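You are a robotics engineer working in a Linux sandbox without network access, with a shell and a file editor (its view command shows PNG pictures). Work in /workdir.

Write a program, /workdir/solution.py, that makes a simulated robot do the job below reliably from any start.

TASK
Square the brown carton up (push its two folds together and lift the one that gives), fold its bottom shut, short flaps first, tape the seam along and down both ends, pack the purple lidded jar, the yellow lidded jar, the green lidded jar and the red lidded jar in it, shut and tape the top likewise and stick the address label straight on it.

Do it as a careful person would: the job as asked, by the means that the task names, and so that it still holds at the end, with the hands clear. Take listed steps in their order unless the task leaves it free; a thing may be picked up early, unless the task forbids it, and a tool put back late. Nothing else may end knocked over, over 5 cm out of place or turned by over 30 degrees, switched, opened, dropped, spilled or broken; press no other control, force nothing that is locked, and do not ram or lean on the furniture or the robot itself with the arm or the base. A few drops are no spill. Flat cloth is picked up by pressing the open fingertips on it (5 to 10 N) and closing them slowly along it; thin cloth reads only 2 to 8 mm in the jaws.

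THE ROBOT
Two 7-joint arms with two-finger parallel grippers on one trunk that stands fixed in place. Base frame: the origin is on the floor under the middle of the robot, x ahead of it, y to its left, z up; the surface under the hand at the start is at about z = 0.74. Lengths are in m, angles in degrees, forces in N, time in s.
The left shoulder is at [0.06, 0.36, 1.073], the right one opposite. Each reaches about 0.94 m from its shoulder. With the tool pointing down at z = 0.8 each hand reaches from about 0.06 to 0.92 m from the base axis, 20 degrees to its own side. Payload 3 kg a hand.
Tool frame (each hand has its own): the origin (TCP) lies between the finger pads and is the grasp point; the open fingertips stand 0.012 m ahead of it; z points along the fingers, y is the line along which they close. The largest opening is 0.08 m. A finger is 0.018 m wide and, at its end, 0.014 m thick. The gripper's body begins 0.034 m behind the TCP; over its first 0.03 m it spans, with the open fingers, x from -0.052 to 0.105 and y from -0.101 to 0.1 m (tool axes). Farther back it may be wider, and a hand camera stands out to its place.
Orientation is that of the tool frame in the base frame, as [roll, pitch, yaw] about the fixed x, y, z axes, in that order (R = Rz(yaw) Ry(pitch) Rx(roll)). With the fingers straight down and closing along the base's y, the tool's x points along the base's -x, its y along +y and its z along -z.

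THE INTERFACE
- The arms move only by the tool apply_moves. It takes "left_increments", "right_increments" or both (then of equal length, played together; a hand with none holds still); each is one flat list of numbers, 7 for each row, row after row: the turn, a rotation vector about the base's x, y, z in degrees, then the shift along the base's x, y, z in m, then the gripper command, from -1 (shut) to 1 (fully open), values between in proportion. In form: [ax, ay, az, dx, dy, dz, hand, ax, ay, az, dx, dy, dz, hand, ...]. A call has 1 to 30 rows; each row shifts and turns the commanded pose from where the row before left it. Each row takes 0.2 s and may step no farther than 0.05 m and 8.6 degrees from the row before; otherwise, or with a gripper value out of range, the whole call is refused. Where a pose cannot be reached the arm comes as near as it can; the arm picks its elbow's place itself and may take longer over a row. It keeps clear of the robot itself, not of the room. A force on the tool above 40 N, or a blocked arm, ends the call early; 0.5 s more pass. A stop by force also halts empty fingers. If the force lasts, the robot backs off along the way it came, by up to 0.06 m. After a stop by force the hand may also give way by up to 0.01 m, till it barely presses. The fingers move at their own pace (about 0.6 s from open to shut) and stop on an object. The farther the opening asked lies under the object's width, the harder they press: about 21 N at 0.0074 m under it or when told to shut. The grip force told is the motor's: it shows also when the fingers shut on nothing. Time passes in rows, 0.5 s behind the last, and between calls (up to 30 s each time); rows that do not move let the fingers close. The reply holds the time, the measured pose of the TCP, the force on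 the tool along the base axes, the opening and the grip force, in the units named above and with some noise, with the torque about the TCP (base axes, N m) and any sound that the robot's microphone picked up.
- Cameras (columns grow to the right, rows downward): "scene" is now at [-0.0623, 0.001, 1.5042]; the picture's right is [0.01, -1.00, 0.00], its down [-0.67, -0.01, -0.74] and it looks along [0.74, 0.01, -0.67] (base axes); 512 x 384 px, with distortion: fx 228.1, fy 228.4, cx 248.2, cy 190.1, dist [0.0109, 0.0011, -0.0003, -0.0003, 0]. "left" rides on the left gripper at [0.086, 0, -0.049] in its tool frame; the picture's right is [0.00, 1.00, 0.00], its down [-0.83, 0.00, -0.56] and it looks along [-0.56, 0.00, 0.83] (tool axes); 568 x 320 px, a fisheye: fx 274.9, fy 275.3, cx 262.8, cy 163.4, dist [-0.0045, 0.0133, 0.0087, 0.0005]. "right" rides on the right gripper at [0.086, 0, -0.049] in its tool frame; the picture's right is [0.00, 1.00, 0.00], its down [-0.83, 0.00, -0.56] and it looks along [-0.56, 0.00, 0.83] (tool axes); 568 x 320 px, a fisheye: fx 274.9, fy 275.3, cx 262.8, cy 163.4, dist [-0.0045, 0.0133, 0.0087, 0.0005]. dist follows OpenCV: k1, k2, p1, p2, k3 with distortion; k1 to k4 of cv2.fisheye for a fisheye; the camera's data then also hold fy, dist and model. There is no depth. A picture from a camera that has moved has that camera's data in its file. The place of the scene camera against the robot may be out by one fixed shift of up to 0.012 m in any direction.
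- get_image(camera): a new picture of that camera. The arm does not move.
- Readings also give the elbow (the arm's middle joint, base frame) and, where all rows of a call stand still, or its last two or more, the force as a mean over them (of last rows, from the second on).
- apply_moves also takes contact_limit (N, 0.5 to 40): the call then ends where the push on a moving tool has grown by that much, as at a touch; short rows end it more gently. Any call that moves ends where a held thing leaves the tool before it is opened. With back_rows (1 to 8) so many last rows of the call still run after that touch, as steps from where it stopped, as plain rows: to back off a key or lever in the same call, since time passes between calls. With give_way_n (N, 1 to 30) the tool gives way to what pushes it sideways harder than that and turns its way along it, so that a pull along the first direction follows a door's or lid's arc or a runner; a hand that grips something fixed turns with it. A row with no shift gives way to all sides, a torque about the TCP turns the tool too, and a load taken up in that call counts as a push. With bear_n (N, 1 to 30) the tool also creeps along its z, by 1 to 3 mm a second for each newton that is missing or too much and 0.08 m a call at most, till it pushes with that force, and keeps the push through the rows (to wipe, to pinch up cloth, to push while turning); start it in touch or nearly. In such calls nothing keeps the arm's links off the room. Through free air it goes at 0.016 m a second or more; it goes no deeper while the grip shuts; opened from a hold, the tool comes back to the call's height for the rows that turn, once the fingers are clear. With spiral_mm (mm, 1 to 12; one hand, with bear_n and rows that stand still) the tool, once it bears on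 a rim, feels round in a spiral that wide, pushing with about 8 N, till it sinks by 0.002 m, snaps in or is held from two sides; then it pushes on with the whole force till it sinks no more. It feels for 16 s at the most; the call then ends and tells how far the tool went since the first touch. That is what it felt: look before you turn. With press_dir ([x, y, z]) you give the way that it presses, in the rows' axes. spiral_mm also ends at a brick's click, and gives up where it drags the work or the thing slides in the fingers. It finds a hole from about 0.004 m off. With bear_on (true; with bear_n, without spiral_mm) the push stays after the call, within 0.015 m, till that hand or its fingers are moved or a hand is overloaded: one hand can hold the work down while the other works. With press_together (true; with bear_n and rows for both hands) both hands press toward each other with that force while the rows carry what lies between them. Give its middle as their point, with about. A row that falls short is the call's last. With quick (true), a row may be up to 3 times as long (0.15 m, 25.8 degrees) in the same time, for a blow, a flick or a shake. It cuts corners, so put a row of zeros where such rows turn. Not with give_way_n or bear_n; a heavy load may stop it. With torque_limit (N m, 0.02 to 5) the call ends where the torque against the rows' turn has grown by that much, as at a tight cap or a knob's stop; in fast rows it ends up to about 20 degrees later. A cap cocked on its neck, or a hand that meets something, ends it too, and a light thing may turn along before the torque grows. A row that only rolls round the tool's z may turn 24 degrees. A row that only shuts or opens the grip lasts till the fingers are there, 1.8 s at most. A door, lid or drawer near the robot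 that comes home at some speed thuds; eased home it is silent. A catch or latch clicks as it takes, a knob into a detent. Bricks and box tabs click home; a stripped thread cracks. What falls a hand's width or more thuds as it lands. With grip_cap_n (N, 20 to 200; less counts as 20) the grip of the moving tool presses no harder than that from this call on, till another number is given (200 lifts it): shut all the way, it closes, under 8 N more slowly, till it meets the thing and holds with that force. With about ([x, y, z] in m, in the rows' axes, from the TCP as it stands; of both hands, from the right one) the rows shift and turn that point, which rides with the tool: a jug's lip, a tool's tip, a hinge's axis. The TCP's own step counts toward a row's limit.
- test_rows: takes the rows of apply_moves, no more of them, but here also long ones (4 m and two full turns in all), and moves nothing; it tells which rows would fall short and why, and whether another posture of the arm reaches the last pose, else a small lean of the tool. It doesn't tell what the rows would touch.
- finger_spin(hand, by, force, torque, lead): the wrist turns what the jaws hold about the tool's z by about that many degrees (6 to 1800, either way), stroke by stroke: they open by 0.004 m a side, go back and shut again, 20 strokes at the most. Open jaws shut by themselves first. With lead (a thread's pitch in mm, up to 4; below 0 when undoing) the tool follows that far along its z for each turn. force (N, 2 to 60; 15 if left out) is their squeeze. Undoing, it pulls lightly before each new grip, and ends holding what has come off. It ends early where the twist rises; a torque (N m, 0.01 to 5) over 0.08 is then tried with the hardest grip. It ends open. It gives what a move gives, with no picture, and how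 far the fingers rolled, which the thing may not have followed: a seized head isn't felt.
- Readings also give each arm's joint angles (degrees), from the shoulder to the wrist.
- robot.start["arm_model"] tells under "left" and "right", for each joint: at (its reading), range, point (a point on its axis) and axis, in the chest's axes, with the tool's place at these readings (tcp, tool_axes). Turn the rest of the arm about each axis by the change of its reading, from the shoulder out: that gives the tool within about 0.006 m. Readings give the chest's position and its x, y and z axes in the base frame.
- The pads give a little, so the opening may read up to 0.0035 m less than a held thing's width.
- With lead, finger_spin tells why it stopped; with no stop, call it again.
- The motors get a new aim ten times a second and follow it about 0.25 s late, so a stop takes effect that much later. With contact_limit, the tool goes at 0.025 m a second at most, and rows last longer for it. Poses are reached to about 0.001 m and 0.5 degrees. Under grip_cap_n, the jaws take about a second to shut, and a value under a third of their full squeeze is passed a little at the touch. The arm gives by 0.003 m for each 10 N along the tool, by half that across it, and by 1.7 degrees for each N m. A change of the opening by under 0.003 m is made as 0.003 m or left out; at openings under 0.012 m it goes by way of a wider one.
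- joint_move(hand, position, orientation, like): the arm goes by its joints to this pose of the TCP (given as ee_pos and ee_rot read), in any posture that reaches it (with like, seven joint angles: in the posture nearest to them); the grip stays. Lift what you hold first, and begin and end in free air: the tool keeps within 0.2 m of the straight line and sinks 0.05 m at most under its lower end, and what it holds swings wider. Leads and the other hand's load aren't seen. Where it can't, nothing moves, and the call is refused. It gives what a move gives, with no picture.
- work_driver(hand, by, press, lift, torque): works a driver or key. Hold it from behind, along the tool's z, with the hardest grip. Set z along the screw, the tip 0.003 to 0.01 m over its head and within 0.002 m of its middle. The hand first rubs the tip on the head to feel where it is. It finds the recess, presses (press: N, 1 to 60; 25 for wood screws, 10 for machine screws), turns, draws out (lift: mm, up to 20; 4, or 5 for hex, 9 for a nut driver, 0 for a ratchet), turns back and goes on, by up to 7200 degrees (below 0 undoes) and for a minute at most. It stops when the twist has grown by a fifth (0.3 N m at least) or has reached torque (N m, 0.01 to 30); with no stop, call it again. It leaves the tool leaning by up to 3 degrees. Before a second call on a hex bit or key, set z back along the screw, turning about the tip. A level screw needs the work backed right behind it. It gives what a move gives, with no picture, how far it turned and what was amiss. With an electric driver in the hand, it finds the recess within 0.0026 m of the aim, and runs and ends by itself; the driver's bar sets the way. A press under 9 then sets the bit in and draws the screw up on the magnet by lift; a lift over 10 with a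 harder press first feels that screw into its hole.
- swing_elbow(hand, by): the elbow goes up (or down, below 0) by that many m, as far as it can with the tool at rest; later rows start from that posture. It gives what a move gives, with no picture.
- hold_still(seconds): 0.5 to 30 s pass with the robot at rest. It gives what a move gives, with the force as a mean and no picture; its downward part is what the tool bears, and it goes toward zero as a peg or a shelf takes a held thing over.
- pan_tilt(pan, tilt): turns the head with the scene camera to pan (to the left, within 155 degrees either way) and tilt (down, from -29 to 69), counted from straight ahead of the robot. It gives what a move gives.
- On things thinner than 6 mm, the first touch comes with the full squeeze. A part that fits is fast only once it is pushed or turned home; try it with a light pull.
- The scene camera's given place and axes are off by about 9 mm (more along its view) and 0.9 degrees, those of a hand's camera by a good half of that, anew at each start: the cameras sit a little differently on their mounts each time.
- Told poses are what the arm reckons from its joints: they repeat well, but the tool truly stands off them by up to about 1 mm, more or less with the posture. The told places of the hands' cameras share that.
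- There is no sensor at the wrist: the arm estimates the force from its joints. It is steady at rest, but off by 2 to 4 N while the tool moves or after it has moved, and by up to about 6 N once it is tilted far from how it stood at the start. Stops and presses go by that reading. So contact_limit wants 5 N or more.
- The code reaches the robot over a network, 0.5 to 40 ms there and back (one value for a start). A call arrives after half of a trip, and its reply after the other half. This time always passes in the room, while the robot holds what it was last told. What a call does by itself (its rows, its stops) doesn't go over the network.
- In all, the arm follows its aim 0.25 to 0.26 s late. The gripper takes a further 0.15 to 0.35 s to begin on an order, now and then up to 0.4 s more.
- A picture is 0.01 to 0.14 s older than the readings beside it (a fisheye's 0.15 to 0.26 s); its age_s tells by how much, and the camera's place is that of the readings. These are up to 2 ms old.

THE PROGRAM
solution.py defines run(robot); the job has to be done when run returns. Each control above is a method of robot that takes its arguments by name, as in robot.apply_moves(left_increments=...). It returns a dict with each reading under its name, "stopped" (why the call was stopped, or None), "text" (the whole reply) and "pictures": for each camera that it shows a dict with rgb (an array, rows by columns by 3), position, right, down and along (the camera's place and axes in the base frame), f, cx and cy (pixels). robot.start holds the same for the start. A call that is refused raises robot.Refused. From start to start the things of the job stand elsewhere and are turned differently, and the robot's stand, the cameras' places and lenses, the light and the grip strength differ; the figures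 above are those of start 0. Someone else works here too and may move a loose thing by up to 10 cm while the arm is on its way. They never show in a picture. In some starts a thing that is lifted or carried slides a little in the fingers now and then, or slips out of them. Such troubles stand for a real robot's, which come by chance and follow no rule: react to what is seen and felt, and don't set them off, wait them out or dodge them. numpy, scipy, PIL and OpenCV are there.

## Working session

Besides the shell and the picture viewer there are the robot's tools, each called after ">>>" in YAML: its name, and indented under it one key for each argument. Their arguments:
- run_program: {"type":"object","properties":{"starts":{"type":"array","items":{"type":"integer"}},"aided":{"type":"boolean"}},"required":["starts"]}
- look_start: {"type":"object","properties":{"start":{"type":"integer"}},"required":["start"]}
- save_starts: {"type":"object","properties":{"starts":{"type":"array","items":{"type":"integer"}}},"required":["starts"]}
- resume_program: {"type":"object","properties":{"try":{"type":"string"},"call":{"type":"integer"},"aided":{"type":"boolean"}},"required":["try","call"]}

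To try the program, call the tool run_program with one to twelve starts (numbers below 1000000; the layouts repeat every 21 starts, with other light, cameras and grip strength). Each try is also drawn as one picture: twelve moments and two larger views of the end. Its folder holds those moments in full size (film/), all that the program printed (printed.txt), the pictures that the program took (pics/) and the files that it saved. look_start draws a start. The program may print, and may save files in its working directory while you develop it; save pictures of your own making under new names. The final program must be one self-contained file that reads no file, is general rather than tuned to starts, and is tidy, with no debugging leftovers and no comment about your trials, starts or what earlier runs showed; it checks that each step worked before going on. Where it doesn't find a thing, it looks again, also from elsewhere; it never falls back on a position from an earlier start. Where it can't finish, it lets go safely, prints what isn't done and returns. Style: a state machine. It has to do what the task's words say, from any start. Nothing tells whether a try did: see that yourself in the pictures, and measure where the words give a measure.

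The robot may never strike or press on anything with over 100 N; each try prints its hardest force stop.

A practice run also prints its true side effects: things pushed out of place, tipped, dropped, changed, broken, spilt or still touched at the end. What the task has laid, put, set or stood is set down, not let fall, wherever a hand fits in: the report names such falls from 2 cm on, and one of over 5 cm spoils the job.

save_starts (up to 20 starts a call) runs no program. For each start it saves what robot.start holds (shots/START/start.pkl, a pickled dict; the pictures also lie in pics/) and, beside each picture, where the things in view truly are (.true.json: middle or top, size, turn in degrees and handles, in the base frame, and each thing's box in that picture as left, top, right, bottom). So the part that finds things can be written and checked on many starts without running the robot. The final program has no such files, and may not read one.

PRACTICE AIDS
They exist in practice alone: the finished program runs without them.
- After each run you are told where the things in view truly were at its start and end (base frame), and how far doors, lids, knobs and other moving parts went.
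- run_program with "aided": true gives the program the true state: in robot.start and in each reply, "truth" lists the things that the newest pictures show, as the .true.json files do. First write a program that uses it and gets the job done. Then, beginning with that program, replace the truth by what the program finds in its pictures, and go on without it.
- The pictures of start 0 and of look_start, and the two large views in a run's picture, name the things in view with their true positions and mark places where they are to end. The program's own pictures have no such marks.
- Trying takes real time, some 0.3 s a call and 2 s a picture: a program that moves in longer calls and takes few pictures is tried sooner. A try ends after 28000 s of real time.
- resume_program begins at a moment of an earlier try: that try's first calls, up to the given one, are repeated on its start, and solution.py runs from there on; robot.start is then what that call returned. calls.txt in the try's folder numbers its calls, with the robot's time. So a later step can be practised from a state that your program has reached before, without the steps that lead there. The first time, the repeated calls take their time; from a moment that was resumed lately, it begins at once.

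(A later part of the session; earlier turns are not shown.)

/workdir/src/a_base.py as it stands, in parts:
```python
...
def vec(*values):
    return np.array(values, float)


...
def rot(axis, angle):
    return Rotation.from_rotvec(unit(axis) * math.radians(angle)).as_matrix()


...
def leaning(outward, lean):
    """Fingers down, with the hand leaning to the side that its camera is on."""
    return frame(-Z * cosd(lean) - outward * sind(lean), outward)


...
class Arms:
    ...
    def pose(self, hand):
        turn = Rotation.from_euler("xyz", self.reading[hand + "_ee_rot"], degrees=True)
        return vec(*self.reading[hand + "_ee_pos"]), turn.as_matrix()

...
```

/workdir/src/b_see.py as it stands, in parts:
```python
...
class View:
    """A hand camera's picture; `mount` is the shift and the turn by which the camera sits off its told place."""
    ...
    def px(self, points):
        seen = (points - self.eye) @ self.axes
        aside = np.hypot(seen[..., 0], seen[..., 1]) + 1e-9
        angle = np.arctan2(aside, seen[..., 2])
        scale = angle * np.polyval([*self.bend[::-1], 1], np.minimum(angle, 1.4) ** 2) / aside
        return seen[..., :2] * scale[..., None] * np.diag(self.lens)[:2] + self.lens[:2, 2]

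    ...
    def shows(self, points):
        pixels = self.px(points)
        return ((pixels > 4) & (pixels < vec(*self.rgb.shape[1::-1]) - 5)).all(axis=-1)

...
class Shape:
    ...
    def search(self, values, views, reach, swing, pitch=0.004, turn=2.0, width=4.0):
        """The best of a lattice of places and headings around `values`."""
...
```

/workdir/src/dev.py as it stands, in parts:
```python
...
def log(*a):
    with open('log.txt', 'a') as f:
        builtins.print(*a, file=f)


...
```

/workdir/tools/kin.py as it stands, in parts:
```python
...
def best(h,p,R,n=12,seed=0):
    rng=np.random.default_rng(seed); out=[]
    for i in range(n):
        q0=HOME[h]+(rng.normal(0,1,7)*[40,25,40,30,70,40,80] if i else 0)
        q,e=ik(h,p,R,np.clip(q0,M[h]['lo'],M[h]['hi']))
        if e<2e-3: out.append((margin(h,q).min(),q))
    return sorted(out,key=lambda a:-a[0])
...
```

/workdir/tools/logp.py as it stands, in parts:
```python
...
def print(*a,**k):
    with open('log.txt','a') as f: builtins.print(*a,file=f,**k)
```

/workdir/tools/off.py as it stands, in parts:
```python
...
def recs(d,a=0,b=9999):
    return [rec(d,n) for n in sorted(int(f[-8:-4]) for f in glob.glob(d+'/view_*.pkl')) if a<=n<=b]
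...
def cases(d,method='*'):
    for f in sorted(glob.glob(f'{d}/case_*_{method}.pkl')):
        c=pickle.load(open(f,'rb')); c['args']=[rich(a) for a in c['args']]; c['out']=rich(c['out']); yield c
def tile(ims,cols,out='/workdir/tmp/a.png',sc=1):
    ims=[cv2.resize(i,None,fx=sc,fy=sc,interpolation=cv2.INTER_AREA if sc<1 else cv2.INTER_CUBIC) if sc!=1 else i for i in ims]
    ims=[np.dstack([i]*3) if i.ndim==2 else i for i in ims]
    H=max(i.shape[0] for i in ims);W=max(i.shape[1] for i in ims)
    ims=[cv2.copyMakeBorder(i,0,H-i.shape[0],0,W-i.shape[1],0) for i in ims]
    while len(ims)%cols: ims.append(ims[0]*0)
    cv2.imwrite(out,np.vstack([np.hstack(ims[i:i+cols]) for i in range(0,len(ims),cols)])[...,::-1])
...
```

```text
truly, parts that move: brown carton back bottom flap turns from 90 (shut) to 0 (open) degrees: 0 at the start, -89 to 90.6 on the way, 52.5 at the end; brown carton back wall turns from 90 (shut) to 0 (open) degrees: 178 at the start, 46.9 to 178 on the way, 92.2 at the end; brown carton back top flap turns from 90 (shut) to 0 (open) degrees: 0 at the start, -1.9 to 1.1 on the way, -0 at the end; brown carton front bottom flap turns from 90 (shut) to 0 (open) degrees: 0 at the start, -89.9 to 90.3 on the way, 52.6 at the end; brown carton left bottom flap turns from 90 (shut) to 0 (open) degrees: 0 at the start, 0 to 103.6 on the way, 88.5 at the end; brown carton left wall turns from 90 (shut) to 0 (open) degrees: 2 at the start, 2 to 89.4 on the way, 87.8 at the end; brown carton front top flap turns from 90 (shut) to 0 (open) degrees: 0 at the start, -1.9 to 5.7 on the way, 1.6 at the end; brown carton left top flap turns from 90 (shut) to 0 (open) degrees: 0 at the start, 0 to 0 on the way, 0 at the end
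Setback in carry_gun: the tape gun has slid in the fingers
Setback in return_gun: stopped in row 12 (right hand): the held thing left the tool; the commanded pose is now the measured one

start 0: the program ran to its end; ended at 768 s after 464 calls; force stops 0; side effects: none; picture: runs/069_start0/film.png
truly, at the start (base frame, m): brown carton middle [0.713, 0.023, 0.742], turned -82.0 degrees; purple lidded jar middle [0.771, 0.291, 0.782], turned -103.0 degrees; brown carton inside top [0.669, 0.017, 0.813], turned -82.0 degrees; yellow lidded jar middle [0.763, 0.201, 0.782], turned -85.0 degrees; green lidded jar middle [0.857, 0.283, 0.782], turned -90.0 degrees; red lidded jar middle [0.849, 0.193, 0.782], turned -107.0 degrees; address label middle [0.826, -0.281, 0.815], turned -85.0 degrees; brown carton back bottom flap middle [0.646, -0.127, 0.751], turned to 0.0 degrees (shut 90.0, open 0.0); brown carton back wall middle [0.732, -0.115, 0.751], turned to 178.0 degrees (shut 90.0, open 0.0); label feeder middle [0.852, -0.278, 0.777], turned -85.0 degrees; brown carton back top flap middle [0.817, -0.104, 0.751], turned to 0.0 degrees (shut 90.0, open 0.0); brown carton front bottom flap middle [0.627, 0.012, 0.742], turned to 0.0 degrees (shut 90.0, open 0.0); red tape gun middle [0.762, -0.451, 0.769], turned 14.0 degrees; brown carton left bottom flap middle [0.628, 0.037, 0.748], turned to 0.0 degrees (shut 90.0, open 0.0)
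truly, at the end (base frame, m): brown carton middle [0.634, -0.151, 0.861], turned -8.0 degrees; purple lidded jar middle [0.771, 0.291, 0.782], turned -103.0 degrees; brown carton inside top [0.644, -0.08, 0.906], turned -8.0 degrees; yellow lidded jar middle [0.763, 0.201, 0.782], turned -85.0 degrees; green lidded jar middle [0.857, 0.283, 0.782], turned -90.0 degrees; red lidded jar middle [0.849, 0.193, 0.782], turned -107.0 degrees; address label middle [0.826, -0.281, 0.815], turned -85.0 degrees; brown carton back bottom flap middle [0.653, -0.037, 0.934], turned to 52.5 degrees (shut 90.0, open 0.0); brown carton back wall middle [0.657, -0.009, 0.861], turned to 91.7 degrees (shut 90.0, open 0.0); brown carton right bottom flap middle [0.706, -0.087, 0.909], turned to 88.2 degrees (shut 90.0, open 0.0); red tape gun middle [0.622, -0.457, 0.827], turned 172.0 degrees; brown carton right wall middle [0.742, -0.093, 0.861], turned to 88.3 degrees (shut 90.0, open 0.0); brown carton left bottom flap middle [0.585, -0.073, 0.909], turned to 88.2 degrees (shut 90.0, open 0.0); brown carton front bottom flap middle [0.638, -0.123, 0.934], turned to 52.5 degrees (shut 90.0, open 0.0); parcel board middle [0.81, 0.242, 0.745], turned -95.0 degrees; brown carton back top flap middle [0.657, -0.009, 0.775], turned to 0.0 degrees (shut 90.0, open 0.0)
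truly, parts that move: brown carton back bottom flap turns from 90 (shut) to 0 (open) degrees: 0 at the start, -88.8 to 90.3 on the way, 52.5 at the end; brown carton back wall turns from 90 (shut) to 0 (open) degrees: 178 at the start, 47.5 to 178 on the way, 91.7 at the end; brown carton back top flap turns from 90 (shut) to 0 (open) degrees: 0 at the start, -1.6 to 1.3 on the way, 0 at the end; brown carton front bottom flap turns from 90 (shut) to 0 (open) degrees: 0 at the start, -90 to 90.3 on the way, 52.5 at the end; brown carton left bottom flap turns from 90 (shut) to 0 (open) degrees: 0 at the start, 0 to 102.8 on the way, 88.2 at the end; brown carton left wall turns from 90 (shut) to 0 (open) degrees: 2 at the start, 2 to 89.2 on the way, 88.3 at the end; brown carton left top flap turns from 90 (shut) to 0 (open) degrees: 0 at the start, 0 to 0 on the way, -0 at the end; brown carton right bottom flap turns from 90 (shut) to 0 (open) degrees: -0 at the start, -0 to 102.6 on the way, 88.2 at the end
Setback in return_gun: stopped in row 25 (right hand): the held thing left the tool; the commanded pose is now the measured one
Setback in return_gun: stopped in row 5 (right hand): the held thing left the tool; the commanded pose is now the measured one

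start 2: the program ran to its end; ended at 1421 s after 825 calls; force stops 0; side effects: jam carton back bottom is still touched; jam carton front bottom is still touched; picture: runs/069_start2/film.png
truly, at the start (base frame, m): brown carton middle [0.735, 0.008, 0.742], turned -83.0 degrees; purple lidded jar middle [0.752, 0.287, 0.782], turned -87.0 degrees; brown carton inside top [0.691, 0.003, 0.813], turned -83.0 degrees; yellow lidded jar middle [0.769, 0.199, 0.782], turned -69.0 degrees; green lidded jar middle [0.836, 0.303, 0.782], turned -74.0 degrees; red lidded jar middle [0.854, 0.215, 0.782], turned -91.0 degrees; address label middle [0.851, -0.284, 0.815], turned -87.0 degrees; brown carton back bottom flap middle [0.665, -0.141, 0.751], turned to 0.0 degrees (shut 90.0, open 0.0); brown carton back wall middle [0.751, -0.131, 0.751], turned to 178.0 degrees (shut 90.0, open 0.0); parcel board middle [0.803, 0.251, 0.745], turned -79.0 degrees; brown carton front bottom flap middle [0.649, -0.002, 0.742], turned to 0.0 degrees (shut 90.0, open 0.0); red tape gun middle [0.737, -0.429, 0.769], turned 11.0 degrees; brown carton left bottom flap middle [0.65, 0.024, 0.748], turned to 0.0 degrees (shut 90.0, open 0.0); brown carton back top flap middle [0.837, -0.121, 0.751], turned to 0.0 degrees (shut 90.0, open 0.0); label feeder middle [0.877, -0.283, 0.777], turned -87.0 degrees; brown carton left wall middle [0.732, 0.033, 0.748], turned to 2.0 degrees (shut 90.0, open 0.0)
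truly, at the end (base frame, m): brown carton middle [0.65, -0.147, 0.861], turned -4.0 degrees; purple lidded jar middle [0.752, 0.287, 0.782], turned -87.0 degrees; brown carton inside top [0.656, -0.076, 0.906], turned -4.0 degrees; yellow lidded jar middle [0.769, 0.199, 0.782], turned -69.0 degrees; green lidded jar middle [0.836, 0.303, 0.782], turned -74.0 degrees; red lidded jar middle [0.854, 0.215, 0.782], turned -91.0 degrees; address label middle [0.851, -0.284, 0.815], turned -87.0 degrees; brown carton left bottom flap middle [0.598, -0.073, 0.908], turned to 90.0 degrees (shut 90.0, open 0.0); brown carton front bottom flap middle [0.653, -0.112, 0.912], turned to 90.2 degrees (shut 90.0, open 0.0); brown carton back bottom flap middle [0.665, -0.04, 0.912], turned to 90.3 degrees (shut 90.0, open 0.0); brown carton left wall middle [0.563, -0.068, 0.861], turned to 87.3 degrees (shut 90.0, open 0.0); brown carton back wall middle [0.668, -0.005, 0.861], turned to 92.7 degrees (shut 90.0, open 0.0); brown carton right bottom flap middle [0.72, -0.079, 0.908], turned to 90.0 degrees (shut 90.0, open 0.0); brown carton left top flap middle [0.563, -0.068, 0.779], turned to 0.0 degrees (shut 90.0, open 0.0); brown carton right wall middle [0.756, -0.084, 0.861], turned to 87.3 degrees (shut 90.0, open 0.0); brown carton front top flap middle [0.65, -0.147, 0.775], turned to 1.2 degrees (shut 90.0, open 0.0)
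truly, parts that move: brown carton back bottom flap turns from 90 (shut) to 0 (open) degrees: 0 at the start, -88.4 to 90.6 on the way, 90.3 at the end; brown carton back wall turns from 90 (shut) to 0 (open) degrees: 178 at the start, 47 to 178 on the way, 92.7 at the end; brown carton front bottom flap turns from 90 (shut) to 0 (open) degrees: 0 at the start, -90 to 90.3 on the way, 90.2 at the end; brown carton left bottom flap turns from 90 (shut) to 0 (open) degrees: 0 at the start, 0 to 103.1 on the way, 90 at the end; brown carton back top flap turns from 90 (shut) to 0 (open) degrees: 0 at the start, -0.7 to 2 on the way, 0.8 at the end; brown carton left wall turns from 90 (shut) to 0 (open) degrees: 2 at the start, 2 to 89.1 on the way, 87.3 at the end; brown carton right bottom flap turns from 90 (shut) to 0 (open) degrees: -0 at the start, -0 to 103.2 on the way, 90 at the end; brown carton left top flap turns from 90 (shut) to 0 (open) degrees: 0 at the start, 0 to 0 on the way, 0 at the end

start 4: the program ran to its end; ended at 1370 s after 800 calls; force stops 0; side effects: none; picture: runs/069_start4/film.png
truly, at the start (base frame, m): purple lidded jar middle [0.756, 0.294, 0.782], turned -98.0 degrees; brown carton inside top [0.667, 0.041, 0.813], turned -99.0 degrees; yellow lidded jar middle [0.756, 0.204, 0.782], turned -80.0 degrees; green lidded jar middle [0.842, 0.293, 0.782], turned -85.0 degrees; red lidded jar middle [0.842, 0.203, 0.782], turned -102.0 degrees; address label middle [0.828, -0.273, 0.815], turned -88.0 degrees; brown carton back bottom flap middle [0.604, -0.091, 0.751], turned to 0.0 degrees (shut 90.0, open 0.0); brown carton back wall middle [0.69, -0.104, 0.751], turned to 178.0 degrees (shut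 90.0, open 0.0); brown carton back top flap middle [0.775, -0.118, 0.751], turned to 0.0 degrees (shut 90.0, open 0.0); brown carton front bottom flap middle [0.626, 0.047, 0.742], turned to 0.0 degrees (shut 90.0, open 0.0); brown carton left bottom flap middle [0.634, 0.071, 0.748], turned to 0.0 degrees (shut 90.0, open 0.0); brown carton left wall middle [0.715, 0.059, 0.748], turned to 2.0 degrees (shut 90.0, open 0.0); label feeder middle [0.854, -0.272, 0.777], turned -88.0 degrees; brown carton front top flap middle [0.797, 0.02, 0.742], turned to 0.0 degrees (shut 90.0, open 0.0); brown carton left top flap middle [0.797, 0.046, 0.748], turned to 0.0 degrees (shut 90.0, open 0.0); red tape gun middle [0.75, -0.452, 0.769], turned 12.0 degrees
truly, at the end (base frame, m): brown carton middle [0.587, 0.166, 0.052], turned -33.0 degrees; purple lidded jar middle [0.756, 0.294, 0.782], turned -98.0 degrees; brown carton inside top [0.548, 0.106, 0.008], turned -33.0 degrees; yellow lidded jar middle [0.756, 0.204, 0.782], turned -80.0 degrees; green lidded jar middle [0.842, 0.293, 0.782], turned -85.0 degrees; red lidded jar middle [0.842, 0.203, 0.782], turned -102.0 degrees; address label middle [0.828, -0.273, 0.815], turned -88.0 degrees; red tape gun middle [0.762, -0.453, 0.769], turned 12.0 degrees; parcel board middle [0.799, 0.249, 0.745], turned -90.0 degrees; label feeder middle [0.854, -0.272, 0.777], turned -88.0 degrees
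truly, parts that move: brown carton back bottom flap turns from 90 (shut) to 0 (open) degrees: 0 at the start, -88.7 to 90.4 on the way, 90.3 at the end; brown carton back wall turns from 90 (shut) to 0 (open) degrees: 178 at the start, 46.6 to 178 on the way, 92.5 at the end; brown carton back top flap turns from 90 (shut) to 0 (open) degrees: 0 at the start, -0.6 to 2.1 on the way, 0.2 at the end; brown carton front bottom flap turns from 90 (shut) to 0 (open) degrees: 0 at the start, -90.1 to 90.3 on the way, 90.3 at the end; brown carton left bottom flap turns from 90 (shut) to 0 (open) degrees: 0 at the start, 0 to 103.6 on the way, 90 at the end; brown carton left wall turns from 90 (shut) to 0 (open) degrees: 2 at the start, 2 to 133.4 on the way, 87.5 at the end; brown carton front top flap turns from 90 (shut) to 0 (open) degrees: 0 at the start, -2.2 to 5 on the way, 1.3 at the end; brown carton left top flap turns from 90 (shut) to 0 (open) degrees: 0 at the start, 0 to 0 on the way, 0 at the end
Setback in tape_seam: nothing is under the hand
Setback in take_stock: the carton is not to be seen
Setback in take_stock: the carton is not to be seen
Setback in take_stock: the carton is not to be seen
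Setback in take_stock: the carton is not to be seen
Setback in take_stock: the carton is not to be seen
Setback in take_stock: the carton is not to be seen
Not done: shutting and taping the bottom; packing the purple jar; packing the yellow jar; packing the green jar; packing the red jar; shutting and taping the top; sticking the label on straight

start 5: the program ran to its end; ended at 328 s after 197 calls; force stops 0; side effects: none; picture: runs/069_start5/film.png
truly, at the start (base frame, m): brown carton middle [0.723, 0.013, 0.742], turned -83.0 degrees; purple lidded jar middle [0.765, 0.3, 0.782], turned -103.0 degrees; brown carton inside top [0.679, 0.008, 0.813], turned -83.0 degrees; yellow lidded jar middle [0.757, 0.21, 0.782], turned -85.0 degrees; green lidded jar middle [0.851, 0.292, 0.782], turned -90.0 degrees; red lidded jar middle [0.842, 0.202, 0.782], turned -107.0 degrees; address label middle [0.834, -0.285, 0.815], turned -82.0 degrees; brown carton back bottom flap middle [0.655, -0.136, 0.751], turned to 0.0 degrees (shut 90.0, open 0.0); brown carton back wall middle [0.74, -0.126, 0.751], turned to 178.0 degrees (shut 90.0, open 0.0); brown carton front bottom flap middle [0.638, 0.003, 0.742], turned to 0.0 degrees (shut 90.0, open 0.0); brown carton left bottom flap middle [0.639, 0.028, 0.748], turned to 0.0 degrees (shut 90.0, open 0.0); brown carton back top flap middle [0.826, -0.115, 0.751], turned to 0.0 degrees (shut 90.0, open 0.0); label feeder middle [0.859, -0.282, 0.777], turned -82.0 degrees; red tape gun middle [0.745, -0.425, 0.769], turned 10.0 degrees; brown carton left wall middle [0.72, 0.038, 0.748], turned to 2.0 degrees (shut 90.0, open 0.0); brown carton front top flap middle [0.809, 0.024, 0.742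], turned to 0.0 degrees (shut 90.0, open 0.0)
truly, at the end (base frame, m): brown carton middle [0.643, -0.146, 0.861], turned -4.0 degrees; purple lidded jar middle [0.765, 0.3, 0.782], turned -103.0 degrees; brown carton inside top [0.648, -0.074, 0.906], turned -4.0 degrees; yellow lidded jar middle [0.757, 0.21, 0.782], turned -85.0 degrees; green lidded jar middle [0.851, 0.292, 0.782], turned -90.0 degrees; red lidded jar middle [0.842, 0.202, 0.782], turned -107.0 degrees; address label middle [0.834, -0.285, 0.815], turned -82.0 degrees; brown carton back bottom flap middle [0.655, -0.031, 0.934], turned to 52.5 degrees (shut 90.0, open 0.0); brown carton back wall middle [0.657, -0.003, 0.861], turned to 92.1 degrees (shut 90.0, open 0.0); brown carton right bottom flap middle [0.711, -0.077, 0.909], turned to 88.4 degrees (shut 90.0, open 0.0); brown carton right wall middle [0.747, -0.08, 0.861], turned to 87.9 degrees (shut 90.0, open 0.0); brown carton front bottom flap middle [0.645, -0.117, 0.934], turned to 52.6 degrees (shut 90.0, open 0.0); brown carton left bottom flap middle [0.589, -0.071, 0.909], turned to 88.4 degrees (shut 90.0, open 0.0); brown carton back top flap middle [0.657, -0.003, 0.775], turned to -0.0 degrees (shut 90.0, open 0.0); parcel board middle [0.804, 0.251, 0.745], turned -95.0 degrees; red tape gun middle [0.662, -0.542, 0.767], turned 146.0 degrees
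truly, parts that move: brown carton back bottom flap turns from 90 (shut) to 0 (open) degrees: 0 at the start, -89.5 to 90.6 on the way, 52.5 at the end; brown carton back wall turns from 90 (shut) to 0 (open) degrees: 178 at the start, 46.7 to 178 on the way, 92.1 at the end; brown carton front bottom flap turns from 90 (shut) to 0 (open) degrees: 0 at the start, -90 to 90.3 on the way, 52.6 at the end; brown carton left bottom flap turns from 90 (shut) to 0 (open) degrees: 0 at the start, 0 to 104.3 on the way, 88.4 at the end; brown carton back top flap turns from 90 (shut) to 0 (open) degrees: 0 at the start, -1.3 to 1.6 on the way, -0 at the end; brown carton left wall turns from 90 (shut) to 0 (open) degrees: 2 at the start, 2 to 89.8 on the way, 87.9 at the end; brown carton front top flap turns from 90 (shut) to 0 (open) degrees: 0 at the start, -1.8 to 6 on the way, 1.5 at the end; brown carton right bottom flap turns from 90 (shut) to 0 (open) degrees: -0 at the start, -0 to 102.6 on the way, 88.4 at the end
Setback in tape_far_end: the tape gun has slid in the fingers
Setback in return_gun: stopped in row 11 (right hand): the held thing left the tool; the commanded pose is now the measured one
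```

```bash
cd /workdir && cat > tools/ev.py <<'E'
#!/usr/bin/env python3
"""ev.py run start before after [pattern]: lines round each setback, compact"""
import sys,re,glob
r,s=sys.argv[1].split('s'); b,a=int(sys.argv[2]),int(sys.argv[3]); pat=sys.argv[4] if len(sys.argv)>4 else 'SETBACK'
L=open(glob.glob(f'/workdir/runs/{int(r):03d}_start{s}/log.txt')[0]).read().splitlines()
keep=set()
for i,l in enumerate(L):
    if re.search(pat,l): keep|=set(range(max(0,i-b),min(len(L),i+a+1)))
last=-2
for i in sorted(keep):
    l=L[i]
    l=re.sub(r'; the commanded pose.*','',l); l=re.sub(r' q\[[^]]*\]','',l); l=l.replace('the held thing left the tool','LEFT').replace('(right hand)','')
    if 'TRUTH carton' in l or '   TRUTH ' in l: l='   TRUTH '+' '.join(w for w in l.split() if w.startswith(('gun','carton')))
    if l.startswith('SETBACK') and 'stopped' in l: continue
    print(('' if i-last<=2 else '..\n')+l[:int(sys.argv[5]) if len(sys.argv)>5 else 150]); last=i
E
for s in 1 18 5 0; do echo "#### $s"; python3 tools/ev.py 69s$s 6 1; grep GUNTRUTH runs/069_start$s/log.txt; done
```

```text
#### 1
..
   HANDLE_SEATED True score [[0.62,0.61]] 
233 t424 tape_far_end:1820 |R [660,-304,1030] F[-1.1,3.0,-7.8] g22.0
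== return_gun (after call 233) jut 0.0 hang 0.0
234 t426 return_gun:1322 |R [705,-470,1030] F[-0.3,1.0,-1.8] g24.8 T[0.17,0.53,-0.04] >> heard: thud
235 t428 return_gun:1323 |R [706,-469,958] F[1.8,3.3,8.9] g34.3 T[0.41,1.06,0.14]
236 t432 return_gun:1324 |R [706,-469,927] F[1.3,1.1,-0.8] g0.0 STOP stopped in row 14 : LEFT
   TRUTH carton[648,-154,861]y-4t90 gun[674,-504,789]y-135t90
   GUNTRUTH fresh {'centre': [0.674, -0.504, 0.789], 'yaw': -135.0, 'tilt': 90, 'handles': [[0.74, -0.438, 0.772]]}
#### 18
..
180 t317 grasp:866 |R [705,-450,764] F[-1.3,-0.1,0.1] g22.0
181 t318 grasp:870 |R [705,-450,794] F[-0.9,0.8,-4.3] g22.0
182 t324 take_gun:1226 |R [705,-451,970] F[-1.6,2.4,-6.0] g22.0
== carry_gun (after call 182)
183 t324 carry_gun:1232 |R [704,-450,1028] F[-2.8,1.2,-3.9] g24.1
   HANDLE_SEATED False score [[0.17,0.15]] 
SETBACK carry_gun the tape gun has slid in the fingers
   TRUTH carton[646,-153,861]y-4t90
== recover (after call 188)
189 t327 recover:815 |L [594,-80,928] F[-4.6,0.4,30.6] g78.1 |R [705,-450,1029] F[-1.2,1.5,-2.5] g23.6
190 t329 recover:821 |R [706,-450,1148] F[-0.9,2.5,-4.9] g22.4
== return_gun (after call 190) jut 0.0 hang 0.0
191 t330 return_gun:1322 |R [702,-451,1149] F[-0.4,2.1,-5.0] g22.4
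192 t333 return_gun:1323 |R [704,-450,1012] F[-1.0,1.3,-1.2] g0.0 STOP stopped in row 12 : LEFT
   TRUTH carton[646,-154,861]y-4t90
   GUNTRUTH fresh {'centre': [0.732, -0.448, 0.789], 'yaw': 176.0, 'tilt': 90, 'handles': [[0.825, -0.455, 0.772]]}
#### 5
..
   HANDLE_SEATED True score [[0.7,0.7]] 
151 t274 carry_gun:1234 |R [821,-120,1029] F[1.6,-1.0,-1.6] g22.1 T[-0.59,0.13,0.39]
== tape_far_end (after call 151)
   CYCLE 1
152 t275 tape_far_end:1814 |R [830,-78,1048] F[3.9,-0.6,4.0] g21.7 >> heard: thud
   HANDLE_SEATED False score [[0.08,0.06]] 
SETBACK tape_far_end the tape gun has slid in the fingers
   TRUTH carton[648,-145,861]y-4t90 gun[826,-86,886]y176t90
158 t278 recover:815 |L [595,-71,928] F[-3.5,0.7,25.7] g78.6 |R [830,-78,1048] F[4.1,-0.6,4.7] g21.9
159 t281 recover:821 |R [830,-78,1166] F[0.9,-0.6,-2.9] g21.9
160 t283 recover:830 |R [815,-280,1130] F[1.3,-0.3,-2.9] g21.9
== return_gun (after call 160) jut 0.0 hang 0.0
161 t285 return_gun:1322 |R [701,-448,1130] F[1.7,-0.1,-2.1] g21.9 T[-0.56,0.08,0.24]
162 t288 return_gun:1323 |R [702,-448,1007] F[2.1,-0.1,2.6] g0.0 STOP stopped in row 11 : LEFT
   TRUTH carton[648,-146,861]y-4t90
   GUNTRUTH fresh {'centre': [0.663, -0.536, 0.767], 'yaw': 147.0, 'tilt': 176, 'handles': [[0.732, -0.602, 0.761]]}
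#### 0
..
   HANDLE_SEATED True score [[0.56,0.51]] 
267 t476 tape_far_end:1820 |R [650,-296,1030] F[1.9,0.5,-4.5] g22.1
== return_gun (after call 267) jut 0.0 hang 0.0
268 t477 return_gun:1322 |R [721,-477,1031] F[-0.4,0.3,-5.9] g22.1
269 t480 return_gun:1323 |R [721,-476,953] F[-0.1,0.1,-4.5] g22.1
270 t486 return_gun:1324 |R [722,-477,800] F[2.6,0.1,2.5] g0.0 STOP stopped in row 25 : LEFT
   TRUTH carton[646,-151,861]y-6t90 gun[759,-464,769]y9t0
..
   HANDLE_SEATED True score [[0.54,0.48]] 
426 t723 tape_far_end:1820 |R [638,-297,1033] F[-0.4,0.7,-6.7] g22.1
== return_gun (after call 426) jut 0.0 hang 0.0
427 t724 return_gun:1322 |R [719,-478,1034] F[1.8,0.6,-1.6] g24.2
428 t726 return_gun:1323 |R [720,-477,957] F[0.7,-0.5,4.2] g32.2
429 t728 return_gun:1324 |R [720,-476,974] F[0.1,-0.9,-0.3] g0.0 STOP stopped in row 5 : LEFT
   TRUTH carton[640,-151,861]y-7t90 gun[634,-458,827]y174t90
   GUNTRUTH fresh {'centre': [0.759, -0.464, 0.769], 'yaw': 9.0, 'tilt': 0, 'handles': [[0.67, -0.497, 0.769]]}
   GUNTRUTH fresh {'centre': [0.622, -0.457, 0.827], 'yaw': 172.0, 'tilt': 90, 'handles': [[0.671, -0.464, 0.908]]}
```

```bash
cd /workdir && for s in 14 11 15; do echo "#### $s"; python3 tools/ev.py 69s$s 4 1; grep GUNTRUTH runs/069_start$s/log.txt; done; for s in 1 14 9 11 15 18 0 2 4 5; do echo -n "$(grep -c 'grasp:.*g22' runs/069_start$s/log.txt) "; done
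```

```text
#### 14
..
== tape_far_end (after call 151)
   CYCLE 1
152 t288 tape_far_end:1814 |R [822,-93,1046] F[-2.2,-0.2,-3.2] g21.6
   HANDLE_SEATED False score [[0.26,0.09]] 
SETBACK tape_far_end the tape gun has slid in the fingers
   TRUTH carton[637,-148,861]y-6t90 gun[838,-67,1000]y172t90
..
177 t331 press_down:1171 |L [589,-74,938] F[0.6,-1.9,10.0] g79.9
178 t332 press_down:1171 |L [590,-74,932] F[-0.7,-1.6,12.1] g79.6
179 t333 press_down:1171 |L [590,-74,928] F[-1.6,-0.4,18.3] g79.0
180 t333 press_down:1171 |L [590,-75,928] F[-2.1,-0.3,21.9] g79.0
SETBACK hold_shut nothing is under the hand
   TRUTH carton[637,-147,861]y-6t90 gun[758,-442,769]y-6t0
..
276 t486 take_gun:1220 |R [802,-464,767] F[0.7,-0.6,1.5] g50.0
277 t488 grasp:866 |R [802,-464,767] F[1.5,-1.2,1.5] g22.0
278 t490 grasp:870 |R [802,-464,796] F[-0.3,-0.9,-3.6] g22.0
279 t493 take_gun:1226 |R [800,-464,904] F[0.0,-0.7,-2.8] g22.0 >> right hand out of reach, approached as far as the arm can: row 11 (row 11: the arm 
SETBACK take_gun the right hand fell short of its aim
   TRUTH carton[631,-146,861]y-6t90 gun[841,-478,880]y-41t33
..
   HANDLE_SEATED True score [[0.61,0.58]] 
393 t677 tape_far_end:1820 |R [644,-294,1033] F[-1.1,0.5,0.8] g15.7 >> heard: thud
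== return_gun (after call 393) jut 0.0 hang 0.0
394 t678 return_gun:1322 |R [646,-297,1032] F[-1.2,0.7,0.3] g0.0 STOP stopped in row 1 : LEFT
   TRUTH carton[632,-148,861]y-5t90
   GUNTRUTH fresh {'centre': [0.613, -0.276, 0.789], 'yaw': -163.0, 'tilt': 90, 'handles': [[0.703, -0.249, 0.772]]}
#### 11
..
279 t497 take_gun:1226 |R [709,-488,972] F[0.8,-2.8,-0.3] g22.1
== carry_gun (after call 279)
280 t498 carry_gun:1232 |R [708,-489,1031] F[2.1,-5.4,-2.1] g26.2
   HANDLE_SEATED False score [[0.2,0.16]] 
SETBACK carry_gun the tape gun has slid in the fingers
   TRUTH carton[643,-154,861]y-4t90 gun[702,-507,884]y-130t78
..
287 t503 recover:821 |R [708,-489,1150] F[-1.1,-5.0,-4.0] g21.8
== return_gun (after call 287) jut 0.0 hang 0.0
288 t504 return_gun:1322 |R [707,-486,1150] F[-0.8,-2.9,-2.2] g21.8
289 t507 return_gun:1323 |R [712,-483,1041] F[-0.5,-3.0,-3.5] g21.9 STOP stopped in row 13 : the force on the tool passed its limit at 45 N (the readi
   TRUTH carton[645,-155,862]y-4t90 gun[726,-519,894]y-93t72
..
315 t550 take_gun:1220 |R [808,-480,766] F[-0.4,-0.8,-0.2] g49.9
316 t551 grasp:866 |R [807,-480,766] F[0.0,-0.5,1.0] g22.1
317 t552 grasp:870 |R [806,-479,795] F[1.2,-1.8,-4.2] g22.1
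318 t556 take_gun:1226 |R [804,-478,891] F[-0.8,-2.5,-3.6] g22.1 >> right hand out of reach, approached as far as the arm can: row 10 (row 10: the arm
SETBACK take_gun the right hand fell short of its aim
   TRUTH carton[645,-155,861]y-4t90 gun[852,-486,870]y-30t29
322 t557 recover:815 |L [627,6,1074] F[-1.1,-0.1,-0.1] g80.0 |R [805,-479,891] F[0.1,-2.3,-3.1] g22.1
323 t559 recover:821 |R [802,-478,920] F[0.2,-2.3,-4.2] g22.1 >> right hand out of reach, approached as far as the arm can: row 3 (row 3: the arm is s
== return_gun (after call 323) jut 0.0 hang 0.0
324 t560 return_gun:1322 |R [794,-479,925] F[1.0,-2.5,-5.2] g22.1 >> right hand out of reach, approached as far as the arm can: row 2 (row 2: the arm 
SETBACK return_gun the right hand fell short of its aim
   TRUTH carton[645,-155,861]y-4t90 gun[839,-487,900]y-33t33
..
345 t595 press_down:1171 |L [593,-83,948] F[1.4,-3.6,3.4] g80.0
346 t596 press_down:1171 |L [593,-84,942] F[0.3,-2.2,5.9] g79.8
347 t597 press_down:1171 |L [594,-84,936] F[0.2,-1.2,9.0] g79.5
348 t598 press_down:1171 |L [593,-84,931] F[0.3,-0.7,11.1] g79.4
SETBACK hold_shut nothing is under the hand
   TRUTH carton[645,-155,861]y-4t90 gun[758,-465,769]y2t0
..
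386 t656 roll:1245 |R [818,-88,1097] F[0.5,-4.2,-6.0] g22.1
387 t658 roll:1245 |R [818,-88,1135] F[-0.2,-4.1,-5.7] g22.1
   HANDLE_SEATED True score [[0.61,0.6]] 
390 t661 tape_far_end:1820 |R [807,-220,1071] F[0.1,-2.9,0.0] g0.0 >> heard: thud STOP stopped in row 5 : LEFT
   TRUTH carton[640,-157,861]y-3t90 gun[953,-171,821]y167t90
   GUNTRUTH fresh {'centre': [0.953, -0.171, 0.821], 'yaw': 167.0, 'tilt': 90, 'handles': [[1.021, -0.186, 0.886]]}
#### 15
..
243 t425 take_gun:1220 |R [703,-464,766] F[-4.1,0.6,0.6] g50.0 T[-0.02,-0.57,-0.03]
244 t427 grasp:866 |R [702,-464,766] F[-4.4,1.4,1.1] g22.0 T[-0.2,-0.74,-0.12]
245 t428 grasp:870 |R [702,-464,795] F[-1.0,-0.6,-4.9] g22.0
246 t430 take_gun:1226 |R [702,-464,857] F[-0.3,-1.0,0.0] g0.0 STOP stopped in row 6 : LEFT
   TRUTH carton[648,-147,861]y-4t90 gun[727,-470,769]y-11t0
..
386 t642 take_gun:1220 |R [708,-461,767] F[-2.7,-0.9,0.4] g50.0
387 t644 grasp:866 |R [708,-460,766] F[-1.7,-3.0,-0.4] g22.0
388 t645 grasp:870 |R [708,-460,798] F[-2.4,2.2,1.8] g21.4
389 t647 take_gun:1226 |R [708,-461,832] F[-2.0,0.1,-0.4] g0.0 STOP stopped in row 4 : LEFT
   TRUTH carton[644,-148,861]y-4t90 gun[753,-440,769]y-8t0
..
== return_gun (after call 511) jut 0.0 hang 0.0
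512 t830 return_gun:1322 |R [704,-459,1032] F[0.8,-0.7,-4.6] g22.0
513 t832 return_gun:1323 |R [704,-459,954] F[-1.7,-2.1,-3.7] g22.0
514 t834 return_gun:1324 |R [705,-459,958] F[1.8,-1.7,-1.4] g0.0 STOP stopped in row 9 : LEFT
   TRUTH carton[639,-149,861]y-4t90
   GUNTRUTH fresh {'centre': [0.727, -0.47, 0.769], 'yaw': -11.0, 'tilt': 0, 'handles': [[0.632, -0.469, 0.769]]}
   GUNTRUTH fresh {'centre': [0.753, -0.44, 0.769], 'yaw': -8.0, 'tilt': 0, 'handles': [[0.658, -0.445, 0.769]]}
   GUNTRUTH fresh {'centre': [0.584, -0.399, 0.769], 'yaw': -86.0, 'tilt': 0, 'handles': [[0.561, -0.307, 0.769]]}
6 13 32 14 39 4 16 38 32 2 
```

```bash
cd /workdir
cat tools/off.py | head -60; for d in runs/067_start{1,14,9,11,15,18} runs/069_start*; do grep -n GUNTRUTH $d/log.txt | cut -d: -f1 | while read n; do echo -n "$d:$(sed -n "$((n-1))p" $d/log.txt | cut -d' ' -f1) "; done; done
```

```text
"""offline harness: from off import *  (loads src/a_base + b_see)"""
import glob,pickle,cv2,numpy as np,time,sys,os
exec(open('/workdir/src/a_base.py').read()); exec(open('/workdir/src/b_see.py').read())
np.set_printoptions(precision=2,suppress=True,linewidth=170)
def rundir(r):
    r,_,s=str(r).partition('s'); return glob.glob(f'/workdir/runs/{int(r):03d}_'+(f'start{s}' if s else '*'))[0]
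def rec(d,n):
    r=pickle.load(open(f'{d}/view_{n:04d}.pkl','rb'))
    r['pic']['rgb']=cv2.imdecode(np.frombuffer(r['pic']['rgb'],np.uint8),1); return r
def recs(d,a=0,b=9999):
    return [rec(d,n) for n in sorted(int(f[-8:-4]) for f in glob.glob(d+'/view_*.pkl')) if a<=n<=b]
def rich(v):
    if isinstance(v,tuple) and len(v)==3 and isinstance(v[0],str) and v[0]=='__obj__':
        o=object.__new__(globals()[v[1]]); o.__dict__.update(v[2]); return o
    return v
def cases(d,method='*'):
    for f in sorted(glob.glob(f'{d}/case_*_{method}.pkl')):
        c=pickle.load(open(f,'rb')); c['args']=[rich(a) for a in c['args']]; c['out']=rich(c['out']); yield c
def tile(ims,cols,out='/workdir/tmp/a.png',sc=1):
    ims=[cv2.resize(i,None,fx=sc,fy=sc,interpolation=cv2.INTER_AREA if sc<1 else cv2.INTER_CUBIC) if sc!=1 else i for i in ims]
    ims=[np.dstack([i]*3) if i.ndim==2 else i for i in ims]
    H=max(i.shape[0] for i in ims);W=max(i.shape[1] for i in ims)
    ims=[cv2.copyMakeBorder(i,0,H-i.shape[0],0,W-i.shape[1],0) for i in ims]
    while len(ims)%cols: ims.append(ims[0]*0)
    cv2.imwrite(out,np.vstack([np.hstack(ims[i:i+cols]) for i in range(0,len(ims),cols)])[...,::-1])
def dots(view,P,col=(0,255,255),im=None,k=2,flip=True):
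    im=cv2.resize(view.rgb,None,fx=k,fy=k,interpolation=cv2.INTER_CUBIC) if im is None else im
    for x,y in (view.px(P).reshape(-1,2)+0.5)*k-0.5:
        if 0<=x<im.shape[1]-1 and 0<=y<im.shape[0]-1: im[int(round(y)),int(round(x))]=col; im[int(round(y))+1 if y<im.shape[0]-2 else 0,int(round(x))]=col
    return im
def up(view,im): return im[::-1,::-1].copy() if view.axes[2,1]>0 else im
def true_carton(T,guess):
    walls=['brown carton','brown carton back wall','brown carton left wall','brown carton right wall']
    f,k,l,r=(vec(*T[n]['centre']) for n in walls); mid=(f+k+l+r)/4
    u=unit(level(r-l,0)); u*=np.sign(u@guess.u); w=unit(level(k-f,0)); w*=np.sign(w@guess.v)
    yaw=math.degrees(math.atan2(u[1],u[0])); c=Carton(mid,yaw,guess.upright,math.degrees(math.atan2(w[1],w[0]))-90-yaw)
    for name,p in zip(('front','back','left','right'),(f,k,l,r)):
        key=('left' if (p-mid)@c.v>0 else 'right') if name in('front','back') else ('far' if (p-mid)@c.u>0 else 'near')
        c.flaps[key]=T.get(f"brown carton {name} {'top' if guess.upright else 'bottom'} flap",{}).get('now',np.nan)
    return c
_E={}
def eyes_of(r):
    f=f'/workdir/tmp/eyes_{r}.pkl'; E=Eyes(None)
    if os.path.exists(f): E.mount=pickle.load(open(f,'rb'))[0]; return E
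    R=recs(rundir(r),0,20)
    for h in HANDS: E.calibrate(h,[View(x['pic'],np.zeros(6)) for x in R if x['cam']==h])
    pickle.dump((E.mount,None),open(f,'wb')); return E
def views_of(r,c):
    m=c['mount'] if 'mount' in c else eyes_of(r).mount
    return [View(x['pic'],m[x['cam']]) for x in recs(rundir(r),c['first'],c['last']) if x['cam']!='scene']
runs/067_start1:570 runs/067_start14:444 runs/067_start14:760 runs/067_start9:513 runs/067_start11:176 runs/067_start15:305 runs/067_start18:767 runs/069_start0:295 runs/069_start0:454 runs/069_start1:261 runs/069_start11:414 runs/069_start14:418 runs/069_start15:271 runs/069_start15:414 runs/069_start15:539 runs/069_start18:217 runs/069_start5:187 
```

```bash
cd /workdir && cat > tools/gundata.py <<'E'
"""fallen-gun surveys: from gundata import *"""
import re,ast
from off import *
def surveys(runs=('067','069')):
    out=[]
    for d in sorted(sum((glob.glob(f'/workdir/runs/{r}_*') for r in runs),[])):
        L=open(d+'/log.txt').read().splitlines()
        mount=next(cases(d))['mount']
        for i,l in enumerate(L):
            if 'GUNTRUTH fresh' in l:
                t=ast.literal_eval(l[l.index('{'):]); n=int(L[i-1].split()[0])+4
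                R=[x for x in recs(d,n-19,n) if x['cam']!='scene']
                out.append(dict(name=d[-11:].strip('/').replace('_start','s')+f':{n}',truth=t,views=[View(x['pic'],mount[x['cam']]) for x in R],cams=[x['cam'] for x in R],dir=d,n=n))
    return out
def true_pose(t):
    """middle, turn from the truth's middle, yaw, tilt and handle point (least squares)"""
    c,h=vec(*t['centre']),vec(*t['handles'][0]); best=None
    for roll in range(-180,180,30):
      for pitch in (-40,0,40):
        def res(a):
            R=rot(Z,t['yaw'])@rot(Y,a[0])@rot(X,a[1])
            return [*((c+R@vec(-.0935,-.017,0)-h)*1000),(math.degrees(math.acos(np.clip(R[2,2],-1,1)))-t['tilt'])]
        s=least_squares(res,[pitch,roll+1.])
        if best is None or s.cost<best.cost: best=s
    return c,rot(Z,t['yaw'])@rot(Y,best.x[0])@rot(X,best.x[1]),best
E
cd tools && python3 - <<'E'
from gundata import *
S=surveys(); ims=[]
for s in S:
    c,R,b=true_pose(s['truth']); print(s['name'],len(s['views']),s['truth']['centre'],s['truth']['yaw'],'pitch,roll',b.x.round(),round(b.cost,1))
for s in [S[i] for i in (0,1,2,5,8,9,10,11,15,16)]:
    c=vec(*s['truth']['centre'])
    vs=sorted([v for v in s['views'] if v.shows(c[None])[0]],key=lambda v:np.linalg.norm(v.eye-c))[:2]
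    for v in vs:
        x,y=v.px(c).astype(int); x=np.clip(x-110,0,568-220); y=np.clip(y-100,0,320-200)
        im=v.rgb[y:y+200,x:x+220].copy(); cv2.putText(im,s['name'],(2,10),0,.35,(255,255,0)); ims.append(im)
tile(ims,5,sc=1.7)
E
```

```text
067s1:574 8 [0.732, -0.39, 0.798] -150.0 pitch,roll [ 23. 172.] 0.0
067s11:180 8 [0.89, 0.038, 0.769] -107.0 pitch,roll [  -0. -360.] 0.5
067s14:448 8 [0.734, -0.46, 0.769] -8.0 pitch,roll [  -0. -360.] 0.7
067s14:764 8 [0.746, -0.514, 0.786] -4.0 pitch,roll [-27. -90.] 0.3
067s15:309 8 [0.933, 0.029, 0.769] -117.0 pitch,roll [   0. -360.] 0.0
067s18:771 8 [0.861, -0.163, 0.769] 149.0 pitch,roll [ -1. 180.] 0.1
067s9:517 8 [0.714, -0.473, 0.769] 13.0 pitch,roll [0. 0.] 1.0
069s0:299 8 [0.759, -0.464, 0.769] 9.0 pitch,roll [  -0. -360.] 1.5
069s0:458 8 [0.622, -0.457, 0.827] 172.0 pitch,roll [69. 90.] 0.0
069s1:265 8 [0.674, -0.504, 0.789] -135.0 pitch,roll [-21. -90.] 0.0
069s11:418 8 [0.953, -0.171, 0.821] 167.0 pitch,roll [53. 90.] 0.2
069s14:422 8 [0.613, -0.276, 0.789] -163.0 pitch,roll [-21. -90.] 0.2
069s15:275 8 [0.727, -0.47, 0.769] -11.0 pitch,roll [  -0. -360.] 0.0
069s15:418 8 [0.753, -0.44, 0.769] -8.0 pitch,roll [  -0. -360.] 0.7
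069s15:543 8 [0.584, -0.399, 0.769] -86.0 pitch,roll [0. 0.] 0.1
069s18:221 8 [0.732, -0.448, 0.789] 176.0 pitch,roll [-21. -90.] 0.1
069s5:191 8 [0.663, -0.536, 0.767] 147.0 pitch,roll [  -4. -179.] 0.4
```

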